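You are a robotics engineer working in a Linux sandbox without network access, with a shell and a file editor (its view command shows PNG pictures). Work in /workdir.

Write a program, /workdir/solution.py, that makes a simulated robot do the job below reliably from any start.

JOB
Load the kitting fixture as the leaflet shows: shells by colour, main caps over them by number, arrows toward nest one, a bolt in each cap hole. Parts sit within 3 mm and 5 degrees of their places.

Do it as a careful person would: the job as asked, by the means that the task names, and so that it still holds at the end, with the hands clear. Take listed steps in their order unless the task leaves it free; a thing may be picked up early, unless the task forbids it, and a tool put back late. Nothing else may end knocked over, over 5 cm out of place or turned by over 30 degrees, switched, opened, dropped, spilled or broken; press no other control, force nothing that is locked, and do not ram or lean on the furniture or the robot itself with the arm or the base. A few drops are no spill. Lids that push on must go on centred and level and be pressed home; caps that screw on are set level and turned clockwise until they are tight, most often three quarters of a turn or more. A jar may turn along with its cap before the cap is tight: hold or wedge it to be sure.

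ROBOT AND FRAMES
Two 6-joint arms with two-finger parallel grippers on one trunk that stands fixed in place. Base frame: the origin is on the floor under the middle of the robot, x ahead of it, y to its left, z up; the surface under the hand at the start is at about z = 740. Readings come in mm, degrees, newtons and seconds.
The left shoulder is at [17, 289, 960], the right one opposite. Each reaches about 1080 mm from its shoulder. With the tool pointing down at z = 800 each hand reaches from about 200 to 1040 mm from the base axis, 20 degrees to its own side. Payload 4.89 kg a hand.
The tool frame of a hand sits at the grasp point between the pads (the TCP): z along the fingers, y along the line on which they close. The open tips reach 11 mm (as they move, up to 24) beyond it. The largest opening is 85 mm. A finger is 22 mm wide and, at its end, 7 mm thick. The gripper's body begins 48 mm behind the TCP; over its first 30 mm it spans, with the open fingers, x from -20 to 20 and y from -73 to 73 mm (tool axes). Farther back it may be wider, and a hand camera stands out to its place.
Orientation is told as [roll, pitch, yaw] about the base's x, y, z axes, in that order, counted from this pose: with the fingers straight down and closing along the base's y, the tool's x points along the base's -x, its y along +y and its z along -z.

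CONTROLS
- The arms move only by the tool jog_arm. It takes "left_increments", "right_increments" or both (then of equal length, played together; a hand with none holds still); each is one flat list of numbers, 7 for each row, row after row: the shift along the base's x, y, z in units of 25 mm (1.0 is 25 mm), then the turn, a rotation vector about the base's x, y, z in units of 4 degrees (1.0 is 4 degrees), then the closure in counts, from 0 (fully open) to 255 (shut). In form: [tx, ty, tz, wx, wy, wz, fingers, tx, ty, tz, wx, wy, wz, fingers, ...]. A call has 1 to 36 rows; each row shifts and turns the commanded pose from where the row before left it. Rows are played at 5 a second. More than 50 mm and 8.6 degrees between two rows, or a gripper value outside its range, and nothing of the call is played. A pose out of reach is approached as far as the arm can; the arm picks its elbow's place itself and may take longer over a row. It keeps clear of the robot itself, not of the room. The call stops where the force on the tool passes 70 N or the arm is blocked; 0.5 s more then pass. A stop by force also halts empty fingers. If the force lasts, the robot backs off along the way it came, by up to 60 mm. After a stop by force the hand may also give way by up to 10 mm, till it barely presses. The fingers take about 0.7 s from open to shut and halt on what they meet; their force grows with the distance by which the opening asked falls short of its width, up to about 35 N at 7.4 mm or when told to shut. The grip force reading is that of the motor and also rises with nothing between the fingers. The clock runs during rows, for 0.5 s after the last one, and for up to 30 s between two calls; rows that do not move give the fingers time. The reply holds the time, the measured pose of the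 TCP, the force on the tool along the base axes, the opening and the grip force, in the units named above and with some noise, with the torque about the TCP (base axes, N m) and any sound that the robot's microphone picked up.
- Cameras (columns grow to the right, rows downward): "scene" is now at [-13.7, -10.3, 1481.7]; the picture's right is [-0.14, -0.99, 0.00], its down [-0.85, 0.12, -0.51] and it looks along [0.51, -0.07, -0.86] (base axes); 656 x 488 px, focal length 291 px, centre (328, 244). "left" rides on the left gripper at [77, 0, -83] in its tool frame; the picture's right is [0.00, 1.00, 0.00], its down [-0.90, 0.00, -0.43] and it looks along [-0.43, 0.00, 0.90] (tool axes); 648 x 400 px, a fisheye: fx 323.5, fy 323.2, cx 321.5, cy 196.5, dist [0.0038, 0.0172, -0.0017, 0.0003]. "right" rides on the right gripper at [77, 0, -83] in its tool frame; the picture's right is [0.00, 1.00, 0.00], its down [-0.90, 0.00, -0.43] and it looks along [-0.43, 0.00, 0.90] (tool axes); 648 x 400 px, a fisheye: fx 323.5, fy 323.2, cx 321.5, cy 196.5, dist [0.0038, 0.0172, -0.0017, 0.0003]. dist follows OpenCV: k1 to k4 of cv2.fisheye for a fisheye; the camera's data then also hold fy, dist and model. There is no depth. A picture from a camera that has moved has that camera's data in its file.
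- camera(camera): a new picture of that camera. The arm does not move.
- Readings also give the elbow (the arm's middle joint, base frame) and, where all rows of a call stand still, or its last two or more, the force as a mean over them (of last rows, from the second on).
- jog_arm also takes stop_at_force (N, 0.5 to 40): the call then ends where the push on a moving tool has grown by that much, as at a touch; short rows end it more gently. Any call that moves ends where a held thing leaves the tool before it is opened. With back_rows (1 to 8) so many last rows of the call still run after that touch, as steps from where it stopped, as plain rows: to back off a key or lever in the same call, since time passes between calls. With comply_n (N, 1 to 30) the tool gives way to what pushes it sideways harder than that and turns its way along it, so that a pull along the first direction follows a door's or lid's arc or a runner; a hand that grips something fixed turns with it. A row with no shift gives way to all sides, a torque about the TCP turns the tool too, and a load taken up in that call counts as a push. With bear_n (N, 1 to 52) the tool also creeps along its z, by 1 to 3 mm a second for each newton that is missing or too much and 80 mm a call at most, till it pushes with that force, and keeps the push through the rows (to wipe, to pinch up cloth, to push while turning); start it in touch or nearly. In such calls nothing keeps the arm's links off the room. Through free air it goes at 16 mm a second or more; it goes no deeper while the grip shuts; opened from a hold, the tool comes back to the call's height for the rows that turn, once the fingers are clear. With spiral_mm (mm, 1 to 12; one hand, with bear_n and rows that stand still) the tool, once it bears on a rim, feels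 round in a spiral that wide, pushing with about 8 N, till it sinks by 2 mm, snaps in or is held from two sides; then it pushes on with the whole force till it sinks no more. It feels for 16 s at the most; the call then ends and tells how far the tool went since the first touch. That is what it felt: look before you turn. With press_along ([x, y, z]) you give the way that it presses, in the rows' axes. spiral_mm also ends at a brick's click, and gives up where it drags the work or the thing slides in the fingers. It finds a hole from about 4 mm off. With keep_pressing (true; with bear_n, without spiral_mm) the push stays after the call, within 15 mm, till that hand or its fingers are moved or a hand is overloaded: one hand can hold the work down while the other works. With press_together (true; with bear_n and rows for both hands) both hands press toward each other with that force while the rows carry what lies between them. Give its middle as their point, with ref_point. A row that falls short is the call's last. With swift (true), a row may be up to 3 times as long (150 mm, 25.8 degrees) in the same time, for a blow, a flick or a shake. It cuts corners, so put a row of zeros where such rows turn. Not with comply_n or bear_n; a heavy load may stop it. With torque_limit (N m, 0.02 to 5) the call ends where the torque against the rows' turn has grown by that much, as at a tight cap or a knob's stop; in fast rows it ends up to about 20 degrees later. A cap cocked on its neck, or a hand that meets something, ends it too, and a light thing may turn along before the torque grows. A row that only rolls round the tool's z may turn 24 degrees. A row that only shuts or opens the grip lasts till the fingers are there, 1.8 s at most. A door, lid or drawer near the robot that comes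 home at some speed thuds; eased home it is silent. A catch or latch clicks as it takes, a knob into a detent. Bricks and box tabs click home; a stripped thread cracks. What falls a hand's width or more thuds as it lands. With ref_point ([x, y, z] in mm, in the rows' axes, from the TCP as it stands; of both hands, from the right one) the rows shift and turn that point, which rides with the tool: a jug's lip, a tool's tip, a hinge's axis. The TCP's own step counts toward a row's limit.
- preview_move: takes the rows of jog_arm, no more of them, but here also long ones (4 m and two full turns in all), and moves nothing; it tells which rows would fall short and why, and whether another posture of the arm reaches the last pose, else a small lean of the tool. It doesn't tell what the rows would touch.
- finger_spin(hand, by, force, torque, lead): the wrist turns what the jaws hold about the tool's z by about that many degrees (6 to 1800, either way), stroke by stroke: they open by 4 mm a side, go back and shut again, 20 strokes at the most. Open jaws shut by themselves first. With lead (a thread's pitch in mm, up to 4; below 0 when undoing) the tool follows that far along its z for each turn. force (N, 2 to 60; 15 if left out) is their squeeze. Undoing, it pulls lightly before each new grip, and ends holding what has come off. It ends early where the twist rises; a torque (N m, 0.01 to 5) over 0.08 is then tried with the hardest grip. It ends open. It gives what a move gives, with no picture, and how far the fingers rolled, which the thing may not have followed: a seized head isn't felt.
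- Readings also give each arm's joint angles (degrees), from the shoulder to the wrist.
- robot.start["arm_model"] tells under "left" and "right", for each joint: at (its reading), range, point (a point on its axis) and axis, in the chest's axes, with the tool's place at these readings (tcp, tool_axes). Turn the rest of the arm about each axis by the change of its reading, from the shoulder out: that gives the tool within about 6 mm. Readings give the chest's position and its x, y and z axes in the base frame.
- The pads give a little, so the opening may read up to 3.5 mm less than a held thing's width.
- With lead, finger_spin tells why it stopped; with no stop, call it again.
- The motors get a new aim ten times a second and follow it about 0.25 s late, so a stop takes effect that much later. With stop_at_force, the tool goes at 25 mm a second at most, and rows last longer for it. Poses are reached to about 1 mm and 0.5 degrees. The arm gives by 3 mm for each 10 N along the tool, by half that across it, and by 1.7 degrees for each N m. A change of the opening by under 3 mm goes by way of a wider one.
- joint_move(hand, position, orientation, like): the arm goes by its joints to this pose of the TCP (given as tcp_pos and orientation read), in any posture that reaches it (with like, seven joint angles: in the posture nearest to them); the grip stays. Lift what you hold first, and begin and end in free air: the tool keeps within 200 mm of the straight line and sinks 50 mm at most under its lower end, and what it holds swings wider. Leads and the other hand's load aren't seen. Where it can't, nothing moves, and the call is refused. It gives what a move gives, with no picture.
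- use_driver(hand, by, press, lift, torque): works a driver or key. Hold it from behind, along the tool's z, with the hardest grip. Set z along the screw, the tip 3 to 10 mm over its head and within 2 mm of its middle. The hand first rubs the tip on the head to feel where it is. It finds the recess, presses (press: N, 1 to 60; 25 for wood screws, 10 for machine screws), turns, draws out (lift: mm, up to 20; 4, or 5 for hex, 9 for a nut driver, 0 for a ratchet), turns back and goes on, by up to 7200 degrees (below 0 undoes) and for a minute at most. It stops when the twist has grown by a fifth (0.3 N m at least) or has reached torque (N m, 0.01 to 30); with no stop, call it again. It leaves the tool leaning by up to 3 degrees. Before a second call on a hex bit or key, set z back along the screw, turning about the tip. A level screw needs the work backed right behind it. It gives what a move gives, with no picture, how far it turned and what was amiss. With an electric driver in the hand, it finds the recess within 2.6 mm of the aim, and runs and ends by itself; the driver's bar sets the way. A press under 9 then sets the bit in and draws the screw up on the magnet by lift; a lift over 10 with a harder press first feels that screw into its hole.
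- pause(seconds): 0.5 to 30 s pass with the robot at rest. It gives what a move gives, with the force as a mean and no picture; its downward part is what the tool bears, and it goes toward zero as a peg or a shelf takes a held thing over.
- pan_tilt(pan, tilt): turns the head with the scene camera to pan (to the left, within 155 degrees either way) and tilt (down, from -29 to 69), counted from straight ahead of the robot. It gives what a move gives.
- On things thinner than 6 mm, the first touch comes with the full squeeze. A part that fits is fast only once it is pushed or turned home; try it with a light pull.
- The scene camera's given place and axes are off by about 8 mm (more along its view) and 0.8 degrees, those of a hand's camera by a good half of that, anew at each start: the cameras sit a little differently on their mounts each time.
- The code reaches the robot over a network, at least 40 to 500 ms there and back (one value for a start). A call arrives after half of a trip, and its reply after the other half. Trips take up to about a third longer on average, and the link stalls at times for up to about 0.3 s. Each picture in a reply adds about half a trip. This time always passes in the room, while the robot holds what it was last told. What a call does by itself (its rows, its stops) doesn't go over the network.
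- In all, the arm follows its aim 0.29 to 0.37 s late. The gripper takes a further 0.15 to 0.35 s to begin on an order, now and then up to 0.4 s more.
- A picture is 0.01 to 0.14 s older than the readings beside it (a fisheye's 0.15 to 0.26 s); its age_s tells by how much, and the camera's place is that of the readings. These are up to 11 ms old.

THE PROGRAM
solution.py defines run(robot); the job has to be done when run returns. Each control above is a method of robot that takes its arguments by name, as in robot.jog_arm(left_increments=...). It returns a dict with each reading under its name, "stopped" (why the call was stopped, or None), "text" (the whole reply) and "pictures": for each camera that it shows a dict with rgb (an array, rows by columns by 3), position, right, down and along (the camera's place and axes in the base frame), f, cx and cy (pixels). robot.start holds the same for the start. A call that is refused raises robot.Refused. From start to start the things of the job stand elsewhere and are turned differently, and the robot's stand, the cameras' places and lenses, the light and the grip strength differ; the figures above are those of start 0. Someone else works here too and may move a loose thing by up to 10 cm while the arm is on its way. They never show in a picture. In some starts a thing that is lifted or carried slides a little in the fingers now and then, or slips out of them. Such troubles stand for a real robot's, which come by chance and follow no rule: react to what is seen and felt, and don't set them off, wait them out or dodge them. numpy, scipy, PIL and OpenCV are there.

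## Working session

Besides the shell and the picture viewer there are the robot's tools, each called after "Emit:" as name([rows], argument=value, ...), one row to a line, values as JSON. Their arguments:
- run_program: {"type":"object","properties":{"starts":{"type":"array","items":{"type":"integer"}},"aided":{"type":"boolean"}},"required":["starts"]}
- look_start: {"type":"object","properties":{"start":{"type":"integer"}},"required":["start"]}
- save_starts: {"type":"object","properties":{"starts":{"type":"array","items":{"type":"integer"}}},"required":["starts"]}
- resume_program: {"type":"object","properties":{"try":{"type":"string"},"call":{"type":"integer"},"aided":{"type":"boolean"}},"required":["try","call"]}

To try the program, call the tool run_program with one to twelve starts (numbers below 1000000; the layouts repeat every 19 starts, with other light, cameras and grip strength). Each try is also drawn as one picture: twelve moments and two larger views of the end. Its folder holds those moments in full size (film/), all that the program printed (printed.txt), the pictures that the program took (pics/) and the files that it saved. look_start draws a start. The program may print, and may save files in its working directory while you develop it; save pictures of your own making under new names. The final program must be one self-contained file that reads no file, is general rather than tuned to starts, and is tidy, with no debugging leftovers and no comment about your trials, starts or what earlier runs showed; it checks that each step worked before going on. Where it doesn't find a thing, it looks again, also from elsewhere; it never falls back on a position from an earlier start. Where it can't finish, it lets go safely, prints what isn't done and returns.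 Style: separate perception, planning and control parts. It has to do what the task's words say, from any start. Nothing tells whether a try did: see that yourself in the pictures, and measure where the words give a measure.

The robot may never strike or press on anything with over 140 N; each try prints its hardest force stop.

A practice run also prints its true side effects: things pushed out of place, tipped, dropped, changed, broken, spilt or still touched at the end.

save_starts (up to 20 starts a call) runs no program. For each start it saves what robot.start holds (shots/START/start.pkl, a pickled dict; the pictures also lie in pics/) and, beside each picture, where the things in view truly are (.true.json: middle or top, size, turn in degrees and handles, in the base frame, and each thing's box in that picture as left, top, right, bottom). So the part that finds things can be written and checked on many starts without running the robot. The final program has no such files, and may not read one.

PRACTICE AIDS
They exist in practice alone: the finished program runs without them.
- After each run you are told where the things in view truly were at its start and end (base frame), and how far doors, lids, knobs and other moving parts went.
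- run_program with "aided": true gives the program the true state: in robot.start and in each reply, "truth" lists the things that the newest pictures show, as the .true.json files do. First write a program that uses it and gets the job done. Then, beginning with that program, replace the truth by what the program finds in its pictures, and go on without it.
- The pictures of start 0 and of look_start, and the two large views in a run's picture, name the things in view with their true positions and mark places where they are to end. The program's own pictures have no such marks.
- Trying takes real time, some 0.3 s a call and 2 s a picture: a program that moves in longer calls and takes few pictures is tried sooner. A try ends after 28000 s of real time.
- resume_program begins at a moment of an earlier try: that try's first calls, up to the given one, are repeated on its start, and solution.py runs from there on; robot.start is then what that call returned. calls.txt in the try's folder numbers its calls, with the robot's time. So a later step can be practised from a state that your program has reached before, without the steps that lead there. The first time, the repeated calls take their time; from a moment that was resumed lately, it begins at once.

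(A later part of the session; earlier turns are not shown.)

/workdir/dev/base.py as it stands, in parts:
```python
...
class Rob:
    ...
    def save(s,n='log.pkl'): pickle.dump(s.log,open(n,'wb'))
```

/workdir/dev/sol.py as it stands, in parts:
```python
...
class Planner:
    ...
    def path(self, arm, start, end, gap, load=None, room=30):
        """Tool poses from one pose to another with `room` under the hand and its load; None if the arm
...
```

Emit:
run_program(starts=[131,132,133,134,135,136,137,138])

```text
start 131: the program ran to its end; ended at 1125 s after 640 calls; force stops 0; side effects: none; picture: runs/022_start131/film.png
truly, at the start (base frame, mm): blue bearing shell middle [390.0, 78.0, 753.0], turned -83.0 degrees; main cap middle [429.0, 328.0, 769.0], turned 7.0 degrees; flange bolt middle [365.0, -367.0, 794.0], turned -90.0 degrees; flange bolt middle [420.0, -367.0, 794.0], turned -73.0 degrees; red bearing shell middle [353.0, -261.0, 753.0], turned -72.0 degrees; main cap middle [586.0, 373.0, 769.0], turned -145.0 degrees; flange bolt middle [475.0, -367.0, 794.0], turned -56.0 degrees; flange bolt middle [530.0, -367.0, 794.0], turned -39.0 degrees; green bearing shell middle [315.0, 124.0, 753.0], turned 47.0 degrees; main cap middle [664.0, 242.0, 769.0], turned 103.0 degrees; flange bolt middle [585.0, -367.0, 794.0], turned -22.0 degrees; flange bolt middle [365.0, -423.0, 794.0], turned -5.0 degrees; red bearing shell middle [416.0, -122.0, 753.0], turned 168.0 degrees; main cap middle [330.0, 231.0, 769.0], turned 61.0 degrees; flange bolt middle [420.0, -423.0, 794.0], turned 12.0 degrees; flange bolt middle [475.0, -423.0, 794.0], turned 29.0 degrees
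truly, at the end (base frame, mm): main cap middle [534.0, 135.0, 803.0], turned -90.0 degrees; flange bolt middle [577.0, 135.0, 820.0], turned -165.0 degrees; flange bolt middle [577.0, 43.0, 820.0], turned -19.0 degrees; red bearing shell middle [535.0, -144.0, 787.0], turned -90.0 degrees; main cap middle [535.0, 42.0, 803.0], turned -90.0 degrees; flange bolt middle [577.0, -50.0, 820.0], turned -39.0 degrees; flange bolt middle [577.0, -144.0, 820.0], turned 0.0 degrees; green bearing shell middle [535.0, -50.0, 787.0], turned 90.0 degrees; main cap middle [536.0, -51.0, 803.0], turned -90.0 degrees; flange bolt middle [577.0, -236.0, 820.0], turned 9.0 degrees; flange bolt middle [491.0, 135.0, 820.0], turned 52.0 degrees; main cap middle [534.0, -144.0, 803.0], turned -90.0 degrees; flange bolt middle [491.0, 44.0, 820.0], turned 69.0 degrees; flange bolt middle [492.0, -52.0, 820.0], turned 90.0 degrees; yellow bearing shell middle [535.0, -236.0, 787.0], turned 90.0 degrees; main cap middle [534.0, -237.0, 803.0], turned -90.0 degrees
bolt: it slipped out of the fingers
bolt: it slipped out of the fingers
The fixture is loaded.

start 132: the program ran to its end; ended at 898 s after 556 calls; force stops 0; side effects: none; picture: runs/022_start132/film.png
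truly, at the start (base frame, mm): blue bearing shell middle [257.0, 79.0, 753.0], turned 55.0 degrees; main cap middle [358.0, 435.0, 769.0], turned -21.0 degrees; flange bolt middle [315.0, -267.0, 794.0], turned -90.0 degrees; flange bolt middle [370.0, -267.0, 794.0], turned -73.0 degrees; red bearing shell middle [293.0, -75.0, 753.0], turned 171.0 degrees; main cap middle [500.0, 427.0, 769.0], turned 15.0 degrees; flange bolt middle [425.0, -267.0, 794.0], turned -56.0 degrees; flange bolt middle [480.0, -267.0, 794.0], turned -39.0 degrees; green bearing shell middle [335.0, 171.0, 753.0], turned 98.0 degrees; main cap middle [636.0, 420.0, 769.0], turned 157.0 degrees; flange bolt middle [535.0, -267.0, 794.0], turned -22.0 degrees; flange bolt middle [315.0, -323.0, 794.0], turned -5.0 degrees; red bearing shell middle [371.0, 56.0, 753.0], turned -175.0 degrees; main cap middle [272.0, 338.0, 769.0], turned 83.0 degrees; flange bolt middle [370.0, -323.0, 794.0], turned 12.0 degrees; flange bolt middle [425.0, -323.0, 794.0], turned 29.0 degrees
truly, at the end (base frame, mm): blue bearing shell middle [485.0, 236.0, 787.0], turned 90.0 degrees; main cap middle [485.0, 236.0, 803.0], turned -90.0 degrees; flange bolt middle [528.0, 236.0, 820.0], turned -29.0 degrees; flange bolt middle [527.0, 143.0, 820.0], turned -50.0 degrees; red bearing shell middle [485.0, -43.0, 787.0], turned -90.0 degrees; main cap middle [485.0, 143.0, 803.0], turned -90.0 degrees; flange bolt middle [528.0, 49.0, 820.0], turned -29.0 degrees; flange bolt middle [528.0, -43.0, 820.0], turned -9.0 degrees; main cap middle [485.0, 49.0, 803.0], turned -90.0 degrees; flange bolt middle [528.0, -136.0, 820.0], turned -20.0 degrees; flange bolt middle [441.0, 236.0, 820.0], turned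 55.0 degrees; red bearing shell middle [485.0, 143.0, 787.0], turned -90.0 degrees; main cap middle [486.0, -43.0, 803.0], turned -91.0 degrees; flange bolt middle [441.0, 143.0, 820.0], turned 69.0 degrees; flange bolt middle [442.0, 49.0, 820.0], turned 91.0 degrees; yellow bearing shell middle [485.0, -137.0, 787.0], turned 90.0 degrees
The fixture is loaded.

start 133: the program ran to its end; ended at 939 s after 565 calls; force stops 0; side effects: none; picture: runs/022_start133/film.png
truly, at the start (base frame, mm): blue bearing shell middle [336.0, 129.0, 753.0], turned -54.0 degrees; main cap middle [356.0, 208.0, 769.0], turned -96.0 degrees; flange bolt middle [315.0, -417.0, 794.0], turned -90.0 degrees; flange bolt middle [370.0, -417.0, 794.0], turned -73.0 degrees; red bearing shell middle [259.0, -182.0, 753.0], turned 72.0 degrees; main cap middle [470.0, 331.0, 769.0], turned -91.0 degrees; flange bolt middle [425.0, -417.0, 794.0], turned -56.0 degrees; flange bolt middle [480.0, -417.0, 794.0], turned -39.0 degrees; green bearing shell middle [343.0, -46.0, 753.0], turned -152.0 degrees; main cap middle [720.0, 252.0, 769.0], turned -13.0 degrees; flange bolt middle [535.0, -417.0, 794.0], turned -22.0 degrees; flange bolt middle [315.0, -473.0, 794.0], turned -5.0 degrees; red bearing shell middle [265.0, -125.0, 753.0], turned 101.0 degrees; main cap middle [274.0, 302.0, 769.0], turned 174.0 degrees; flange bolt middle [370.0, -473.0, 794.0], turned 12.0 degrees; flange bolt middle [425.0, -473.0, 794.0], turned 29.0 degrees
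truly, at the end (base frame, mm): main cap middle [486.0, 87.0, 803.0], turned -90.0 degrees; flange bolt middle [528.0, 87.0, 820.0], turned -30.0 degrees; flange bolt middle [528.0, -7.0, 820.0], turned -11.0 degrees; main cap middle [486.0, -7.0, 803.0], turned -90.0 degrees; flange bolt middle [529.0, -99.0, 820.0], turned -30.0 degrees; flange bolt middle [529.0, -193.0, 820.0], turned -9.0 degrees; green bearing shell middle [485.0, -100.0, 787.0], turned -90.0 degrees; main cap middle [486.0, -100.0, 803.0], turned -90.0 degrees; flange bolt middle [527.0, -286.0, 820.0], turned 10.0 degrees; flange bolt middle [442.0, 87.0, 820.0], turned 61.0 degrees; red bearing shell middle [485.0, -193.0, 787.0], turned 89.0 degrees; main cap middle [485.0, -193.0, 803.0], turned -90.0 degrees; flange bolt middle [442.0, -8.0, 820.0], turned 69.0 degrees; flange bolt middle [442.0, -99.0, 821.0], turned 91.0 degrees; yellow bearing shell middle [485.0, -287.0, 787.0], turned -90.0 degrees; main cap middle [484.0, -287.0, 803.0], turned -90.0 degrees
The fixture is loaded.

start 134: the program ran to its end; ended at 920 s after 555 calls; force stops 0; side effects: none; picture: runs/022_start134/film.png
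truly, at the start (base frame, mm): blue bearing shell middle [396.0, 189.0, 753.0], turned 66.0 degrees; main cap middle [344.0, 273.0, 769.0], turned -65.0 degrees; flange bolt middle [365.0, -317.0, 794.0], turned -90.0 degrees; flange bolt middle [420.0, -317.0, 794.0], turned -73.0 degrees; red bearing shell middle [351.0, -203.0, 753.0], turned 47.0 degrees; main cap middle [546.0, 385.0, 769.0], turned -7.0 degrees; flange bolt middle [475.0, -317.0, 794.0], turned -56.0 degrees; flange bolt middle [530.0, -317.0, 794.0], turned -39.0 degrees; green bearing shell middle [363.0, 85.0, 753.0], turned -52.0 degrees; main cap middle [714.0, 323.0, 769.0], turned -6.0 degrees; flange bolt middle [585.0, -317.0, 794.0], turned -22.0 degrees; flange bolt middle [365.0, -373.0, 794.0], turned -5.0 degrees; red bearing shell middle [402.0, 14.0, 753.0], turned 18.0 degrees; main cap middle [363.0, 428.0, 769.0], turned -119.0 degrees; flange bolt middle [420.0, -373.0, 794.0], turned 12.0 degrees; flange bolt middle [475.0, -373.0, 794.0], turned 29.0 degrees
truly, at the end (base frame, mm): blue bearing shell middle [535.0, 186.0, 787.0], turned 90.0 degrees; main cap middle [534.0, 187.0, 803.0], turned -90.0 degrees; flange bolt middle [576.0, 186.0, 820.0], turned -31.0 degrees; flange bolt middle [578.0, 93.0, 820.0], turned -40.0 degrees; red bearing shell middle [535.0, -93.0, 787.0], turned 90.0 degrees; main cap middle [535.0, 93.0, 803.0], turned -90.0 degrees; flange bolt middle [577.0, 0.0, 820.0], turned -30.0 degrees; flange bolt middle [577.0, -93.0, 820.0], turned -40.0 degrees; green bearing shell middle [535.0, 0.0, 787.0], turned -90.0 degrees; main cap middle [535.0, 0.0, 803.0], turned -90.0 degrees; flange bolt middle [577.0, -186.0, 820.0], turned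 0.0 degrees; flange bolt middle [492.0, 188.0, 820.0], turned 59.0 degrees; main cap middle [535.0, -93.0, 803.0], turned -90.0 degrees; flange bolt middle [491.0, 92.0, 820.0], turned 70.0 degrees; flange bolt middle [492.0, 1.0, 820.0], turned 90.0 degrees; yellow bearing shell middle [535.0, -186.0, 787.0], turned 90.0 degrees
The fixture is loaded.

start 135: the program ran to its end; ended at 1192 s after 612 calls; force stops 0; side effects: none; picture: runs/022_start135/film.png
truly, at the start (base frame, mm): blue bearing shell middle [265.0, 9.0, 753.0], turned -80.0 degrees; main cap middle [359.0, 249.0, 769.0], turned 164.0 degrees; flange bolt middle [315.0, -367.0, 794.0], turned -90.0 degrees; flange bolt middle [370.0, -367.0, 794.0], turned -73.0 degrees; red bearing shell middle [265.0, -186.0, 753.0], turned -26.0 degrees; main cap middle [525.0, 260.0, 769.0], turned 18.0 degrees; flange bolt middle [425.0, -367.0, 794.0], turned -56.0 degrees; flange bolt middle [480.0, -367.0, 794.0], turned -39.0 degrees; green bearing shell middle [360.0, 77.0, 753.0], turned -176.0 degrees; main cap middle [637.0, 291.0, 769.0], turned 54.0 degrees; flange bolt middle [535.0, -367.0, 794.0], turned -22.0 degrees; flange bolt middle [315.0, -423.0, 794.0], turned -5.0 degrees; red bearing shell middle [354.0, -34.0, 753.0], turned -140.0 degrees; main cap middle [266.0, 257.0, 769.0], turned -8.0 degrees; flange bolt middle [370.0, -423.0, 794.0], turned 12.0 degrees; flange bolt middle [425.0, -423.0, 794.0], turned 29.0 degrees
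truly, at the end (base frame, mm): blue bearing shell middle [485.0, 136.0, 787.0], turned -90.0 degrees; main cap middle [485.0, 137.0, 803.0], turned -90.0 degrees; flange bolt middle [528.0, 137.0, 820.0], turned -21.0 degrees; flange bolt middle [528.0, 43.0, 820.0], turned -47.0 degrees; red bearing shell middle [485.0, -143.0, 787.0], turned -90.0 degrees; main cap middle [485.0, 43.0, 803.0], turned -90.0 degrees; flange bolt middle [529.0, -49.0, 820.0], turned -29.0 degrees; flange bolt middle [529.0, -142.0, 820.0], turned -10.0 degrees; green bearing shell middle [485.0, -50.0, 787.0], turned 90.0 degrees; main cap middle [486.0, -49.0, 803.0], turned -90.0 degrees; flange bolt middle [528.0, -236.0, 820.0], turned 10.0 degrees; flange bolt middle [443.0, 136.0, 820.0], turned 68.0 degrees; main cap middle [486.0, -143.0, 803.0], turned -90.0 degrees; flange bolt middle [441.0, 43.0, 820.0], turned 78.0 degrees; flange bolt middle [442.0, -50.0, 820.0], turned 90.0 degrees; yellow bearing shell middle [485.0, -236.0, 787.0], turned -90.0 degrees
bolt: it slipped out of the fingers
The fixture is loaded.

start 136: the program ran to its end; ended at 944 s after 561 calls; force stops 0; side effects: none; picture: runs/022_start136/film.png
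truly, at the start (base frame, mm): blue bearing shell middle [377.0, 171.0, 753.0], turned -60.0 degrees; main cap middle [528.0, 437.0, 769.0], turned -14.0 degrees; flange bolt middle [415.0, -217.0, 794.0], turned -90.0 degrees; flange bolt middle [470.0, -217.0, 794.0], turned -73.0 degrees; red bearing shell middle [403.0, -116.0, 753.0], turned 5.0 degrees; main cap middle [648.0, 547.0, 769.0], turned -12.0 degrees; flange bolt middle [525.0, -217.0, 794.0], turned -56.0 degrees; flange bolt middle [580.0, -217.0, 794.0], turned -39.0 degrees; green bearing shell middle [385.0, 310.0, 753.0], turned 34.0 degrees; main cap middle [778.0, 409.0, 769.0], turned -110.0 degrees; flange bolt middle [635.0, -217.0, 794.0], turned -22.0 degrees; flange bolt middle [415.0, -273.0, 794.0], turned -5.0 degrees; red bearing shell middle [434.0, 105.0, 753.0], turned -94.0 degrees; main cap middle [378.0, 493.0, 769.0], turned 25.0 degrees; flange bolt middle [470.0, -273.0, 794.0], turned 12.0 degrees; flange bolt middle [525.0, -273.0, 794.0], turned 29.0 degrees
truly, at the end (base frame, mm): blue bearing shell middle [585.0, 286.0, 787.0], turned -90.0 degrees; main cap middle [586.0, 286.0, 803.0], turned -90.0 degrees; flange bolt middle [628.0, 285.0, 820.0], turned -30.0 degrees; flange bolt middle [628.0, 192.0, 820.0], turned -49.0 degrees; main cap middle [585.0, 193.0, 803.0], turned -90.0 degrees; flange bolt middle [628.0, 98.0, 820.0], turned -30.0 degrees; flange bolt middle [629.0, 7.0, 820.0], turned -10.0 degrees; main cap middle [585.0, 99.0, 803.0], turned -90.0 degrees; flange bolt middle [628.0, -87.0, 820.0], turned -20.0 degrees; flange bolt middle [542.0, 193.0, 820.0], turned 22.0 degrees; main cap middle [586.0, 7.0, 803.0], turned -90.0 degrees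; flange bolt middle [541.0, 100.0, 820.0], turned 48.0 degrees; flange bolt middle [542.0, 7.0, 820.0], turned 59.0 degrees; yellow bearing shell middle [585.0, -86.0, 787.0], turned -90.0 degrees; main cap middle [585.0, -86.0, 803.0], turned -90.0 degrees; flange bolt middle [541.0, -86.0, 820.0], turned 69.0 degrees
The fixture is loaded.

start 137: the program ran to its end; ended at 1001 s after 607 calls; force stops 0; side effects: none; picture: runs/022_start137/film.png
truly, at the start (base frame, mm): blue bearing shell middle [448.0, 136.0, 753.0], turned -111.0 degrees; main cap middle [455.0, 262.0, 769.0], turned -16.0 degrees; flange bolt middle [415.0, -367.0, 794.0], turned -90.0 degrees; flange bolt middle [470.0, -367.0, 794.0], turned -73.0 degrees; red bearing shell middle [370.0, -258.0, 753.0], turned -174.0 degrees; main cap middle [560.0, 278.0, 769.0], turned -3.0 degrees; flange bolt middle [525.0, -367.0, 794.0], turned -56.0 degrees; flange bolt middle [580.0, -367.0, 794.0], turned -39.0 degrees; green bearing shell middle [376.0, 139.0, 753.0], turned -169.0 degrees; main cap middle [784.0, 284.0, 769.0], turned 148.0 degrees; flange bolt middle [635.0, -367.0, 794.0], turned -22.0 degrees; flange bolt middle [415.0, -423.0, 794.0], turned -5.0 degrees; red bearing shell middle [450.0, -55.0, 753.0], turned -4.0 degrees; main cap middle [374.0, 300.0, 769.0], turned 160.0 degrees; flange bolt middle [470.0, -423.0, 794.0], turned 12.0 degrees; flange bolt middle [525.0, -423.0, 794.0], turned 29.0 degrees
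truly, at the end (base frame, mm): main cap middle [585.0, 135.0, 803.0], turned -90.0 degrees; flange bolt middle [628.0, 136.0, 820.0], turned -60.0 degrees; flange bolt middle [627.0, 43.0, 820.0], turned -29.0 degrees; red bearing shell middle [585.0, -143.0, 787.0], turned -90.0 degrees; main cap middle [584.0, 43.0, 803.0], turned -90.0 degrees; flange bolt middle [629.0, -49.0, 820.0], turned -19.0 degrees; flange bolt middle [628.0, -141.0, 820.0], turned -9.0 degrees; green bearing shell middle [585.0, -50.0, 787.0], turned 90.0 degrees; main cap middle [586.0, -50.0, 803.0], turned -90.0 degrees; flange bolt middle [628.0, -235.0, 820.0], turned 10.0 degrees; flange bolt middle [542.0, 134.0, 820.0], turned 61.0 degrees; main cap middle [586.0, -143.0, 803.0], turned -90.0 degrees; flange bolt middle [542.0, 42.0, 820.0], turned 40.0 degrees; flange bolt middle [542.0, -49.0, 821.0], turned 91.0 degrees; yellow bearing shell middle [585.0, -236.0, 787.0], turned 90.0 degrees; main cap middle [586.0, -236.0, 803.0], turned -90.0 degrees
bolt: it slipped out of the fingers
The fixture is loaded.

start 138: the program ran to its end; ended at 1435 s after 824 calls; force stops 0; side effects: none; picture: runs/022_start138/film.png
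truly, at the start (base frame, mm): blue bearing shell middle [384.0, 43.0, 753.0], turned -35.0 degrees; main cap middle [481.0, 274.0, 769.0], turned 2.0 degrees; flange bolt middle [415.0, -367.0, 794.0], turned -90.0 degrees; flange bolt middle [470.0, -367.0, 794.0], turned -73.0 degrees; red bearing shell middle [386.0, -207.0, 753.0], turned -155.0 degrees; main cap middle [630.0, 336.0, 769.0], turned -9.0 degrees; flange bolt middle [525.0, -367.0, 794.0], turned -56.0 degrees; flange bolt middle [580.0, -367.0, 794.0], turned -39.0 degrees; green bearing shell middle [433.0, 168.0, 753.0], turned 100.0 degrees; main cap middle [748.0, 269.0, 769.0], turned -17.0 degrees; flange bolt middle [635.0, -367.0, 794.0], turned -22.0 degrees; flange bolt middle [415.0, -423.0, 794.0], turned -5.0 degrees; red bearing shell middle [410.0, -31.0, 753.0], turned 146.0 degrees; main cap middle [390.0, 285.0, 769.0], turned 176.0 degrees; flange bolt middle [470.0, -423.0, 794.0], turned 12.0 degrees; flange bolt middle [525.0, -423.0, 794.0], turned 29.0 degrees
truly, at the end (base frame, mm): main cap middle [585.0, 136.0, 803.0], turned -90.0 degrees; flange bolt middle [628.0, 137.0, 820.0], turned -60.0 degrees; flange bolt middle [628.0, 42.0, 820.0], turned -39.0 degrees; red bearing shell middle [585.0, -144.0, 787.0], turned -90.0 degrees; main cap middle [585.0, 42.0, 803.0], turned -90.0 degrees; flange bolt middle [626.0, -50.0, 820.0], turned 165.0 degrees; flange bolt middle [628.0, -142.0, 820.0], turned -9.0 degrees; green bearing shell middle [585.0, -50.0, 787.0], turned 90.0 degrees; main cap middle [585.0, -50.0, 803.0], turned -90.0 degrees; flange bolt middle [627.0, -236.0, 820.0], turned 10.0 degrees; flange bolt middle [542.0, 136.0, 820.0], turned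 -173.0 degrees; red bearing shell middle [585.0, 43.0, 787.0], turned 90.0 degrees; main cap middle [586.0, -142.0, 803.0], turned -90.0 degrees; flange bolt middle [541.0, 41.0, 820.0], turned 49.0 degrees; flange bolt middle [541.0, -52.0, 820.0], turned 61.0 degrees; yellow bearing shell middle [585.0, -237.0, 787.0], turned -90.0 degrees
cap 1: it does not go into its place
bolt: it slipped out of the fingers
bolt: it slipped out of the fingers
bolt: it cannot be made out in the fingers
bolt: it slipped out of the fingers
The fixture is loaded.
```

```bash
cd /workdir; cat > dev/ends.py <<'E'
import sys,glob,os
from PIL import Image,ImageDraw
runs=sys.argv[2:]
M=Image.new('RGB',(388*5,240*len(runs)))
for r,run in enumerate(runs):
    ps=sorted(glob.glob(f'runs/{run}/pics/*.png'),key=lambda p:int(os.path.basename(p).split('_')[0]))[-5:]
    for k,p in enumerate(ps):
        im=Image.open(p).convert('RGB').crop((130,60,518,300)); ImageDraw.Draw(im).text((4,4),run[-3:],fill=(255,255,0)); M.paste(im,(388*k,240*r))
M.save(sys.argv[1])
E
python dev/ends.py dev/m4.png 022_start13{1..8}
```

```text
(no output)
```

View /workdir/dev/m4.png

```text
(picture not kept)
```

Emit:
run_program(starts=[139,140])

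```text
start 139: the program ran to its end; ended at 1245 s after 622 calls; force stops 0; side effects: none; picture: runs/023_start139/film.png
truly, at the start (base frame, mm): blue bearing shell middle [385.0, -162.0, 753.0], turned 15.0 degrees; main cap middle [400.0, 287.0, 769.0], turned -5.0 degrees; flange bolt middle [365.0, -417.0, 794.0], turned -90.0 degrees; flange bolt middle [420.0, -417.0, 794.0], turned -73.0 degrees; red bearing shell middle [369.0, -287.0, 753.0], turned 135.0 degrees; main cap middle [482.0, 224.0, 769.0], turned 26.0 degrees; flange bolt middle [475.0, -417.0, 794.0], turned -56.0 degrees; flange bolt middle [530.0, -417.0, 794.0], turned -39.0 degrees; green bearing shell middle [352.0, 52.0, 753.0], turned -59.0 degrees; main cap middle [723.0, 293.0, 769.0], turned 42.0 degrees; flange bolt middle [585.0, -417.0, 794.0], turned -22.0 degrees; flange bolt middle [365.0, -473.0, 794.0], turned -5.0 degrees; red bearing shell middle [337.0, -64.0, 753.0], turned -110.0 degrees; main cap middle [343.0, 160.0, 769.0], turned -2.0 degrees; flange bolt middle [420.0, -473.0, 794.0], turned 12.0 degrees; flange bolt middle [475.0, -473.0, 794.0], turned 29.0 degrees
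truly, at the end (base frame, mm): main cap middle [535.0, 86.0, 803.0], turned -90.0 degrees; flange bolt middle [578.0, 86.0, 820.0], turned -31.0 degrees; flange bolt middle [577.0, -6.0, 820.0], turned -14.0 degrees; red bearing shell middle [535.0, -193.0, 787.0], turned 90.0 degrees; main cap middle [534.0, -6.0, 803.0], turned -90.0 degrees; flange bolt middle [579.0, -100.0, 820.0], turned -21.0 degrees; flange bolt middle [576.0, -194.0, 820.0], turned -11.0 degrees; green bearing shell middle [535.0, -99.0, 787.0], turned -90.0 degrees; main cap middle [535.0, -99.0, 803.0], turned -90.0 degrees; flange bolt middle [578.0, -286.0, 820.0], turned 10.0 degrees; flange bolt middle [492.0, 86.0, 820.0], turned 61.0 degrees; red bearing shell middle [535.0, -6.0, 787.0], turned -90.0 degrees; main cap middle [534.0, -193.0, 803.0], turned -90.0 degrees; flange bolt middle [492.0, -7.0, 820.0], turned 70.0 degrees; flange bolt middle [492.0, -100.0, 820.0], turned 89.0 degrees; yellow bearing shell middle [535.0, -286.0, 787.0], turned -90.0 degrees
The fixture is loaded.

start 140: the program ran to its end; ended at 1059 s after 572 calls; force stops 0; side effects: none; picture: runs/023_start140/film.png
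truly, at the start (base frame, mm): blue bearing shell middle [359.0, 110.0, 753.0], turned -135.0 degrees; main cap middle [407.0, 297.0, 769.0], turned -1.0 degrees; flange bolt middle [365.0, -267.0, 794.0], turned -90.0 degrees; flange bolt middle [420.0, -267.0, 794.0], turned -73.0 degrees; red bearing shell middle [339.0, -142.0, 753.0], turned 50.0 degrees; main cap middle [568.0, 355.0, 769.0], turned 4.0 degrees; flange bolt middle [475.0, -267.0, 794.0], turned -56.0 degrees; flange bolt middle [530.0, -267.0, 794.0], turned -39.0 degrees; green bearing shell middle [368.0, 178.0, 753.0], turned 65.0 degrees; main cap middle [648.0, 409.0, 769.0], turned 20.0 degrees; flange bolt middle [585.0, -267.0, 794.0], turned -22.0 degrees; flange bolt middle [365.0, -323.0, 794.0], turned -5.0 degrees; red bearing shell middle [385.0, -57.0, 753.0], turned -97.0 degrees; main cap middle [327.0, 356.0, 769.0], turned -26.0 degrees; flange bolt middle [420.0, -323.0, 794.0], turned 12.0 degrees; flange bolt middle [475.0, -323.0, 794.0], turned 29.0 degrees
truly, at the end (base frame, mm): blue bearing shell middle [535.0, 236.0, 787.0], turned -90.0 degrees; main cap middle [535.0, 236.0, 803.0], turned -90.0 degrees; flange bolt middle [578.0, 237.0, 820.0], turned -36.0 degrees; flange bolt middle [578.0, 143.0, 820.0], turned -52.0 degrees; red bearing shell middle [535.0, -44.0, 787.0], turned 90.0 degrees; main cap middle [535.0, 144.0, 803.0], turned -90.0 degrees; flange bolt middle [579.0, 49.0, 820.0], turned -21.0 degrees; flange bolt middle [577.0, -43.0, 820.0], turned -8.0 degrees; main cap middle [536.0, 50.0, 803.0], turned -90.0 degrees; flange bolt middle [578.0, -134.0, 820.0], turned -18.0 degrees; flange bolt middle [493.0, 237.0, 820.0], turned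 22.0 degrees; red bearing shell middle [535.0, 143.0, 787.0], turned -90.0 degrees; main cap middle [535.0, -43.0, 803.0], turned -90.0 degrees; flange bolt middle [492.0, 143.0, 820.0], turned 69.0 degrees; flange bolt middle [492.0, 51.0, 820.0], turned 53.0 degrees; yellow bearing shell middle [535.0, -136.0, 787.0], turned -89.0 degrees
The fixture is loaded.
```

```bash
cd /workdir; python dev/ends.py dev/m5.png 023_start139 023_start140; md5sum solution.py dev/final_022.py runs/023_start140/solution.py; grep -n "open(\|pickle\|truth\|print(" solution.py; grep -n -i "start [0-9]\|trial\|earlier run\|debug\|TODO" solution.py; cat runs/022_start13*/printed.txt runs/023_*/printed.txt | sort | uniq -c
```

```text
2aebf391c86f997da73d5705e29cb2ee  solution.py
2aebf391c86f997da73d5705e29cb2ee  dev/final_022.py
2aebf391c86f997da73d5705e29cb2ee  runs/023_start140/solution.py
2479:            print(f"{part}: {setback}")
2497:            print("Not in place:", ", ".join(undone) or "any part")
2499:            print("The fixture is loaded.")
2510:            print(f"Stopped: {reason}")
     10 The fixture is loaded.
      1 bolt: it cannot be made out in the fingers
      7 bolt: it slipped out of the fingers
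      1 cap 1: it does not go into its place
```

View /workdir/dev/m5.png

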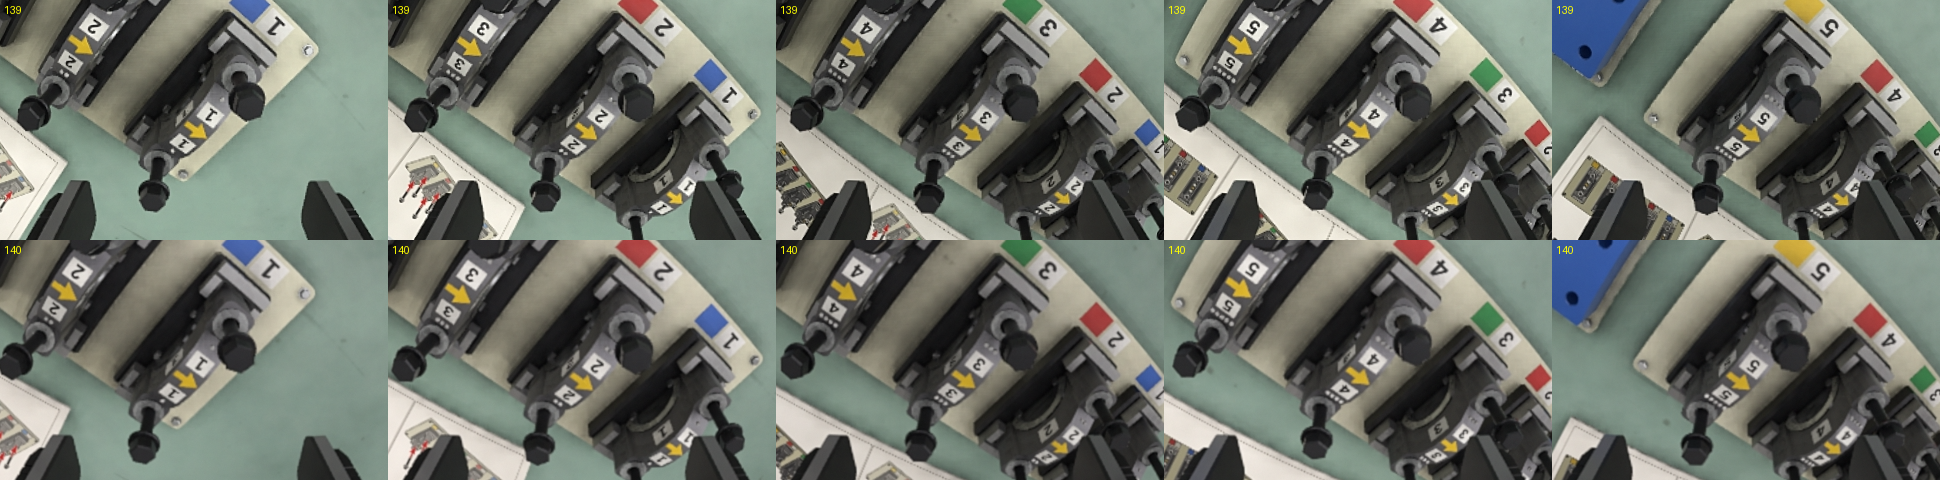

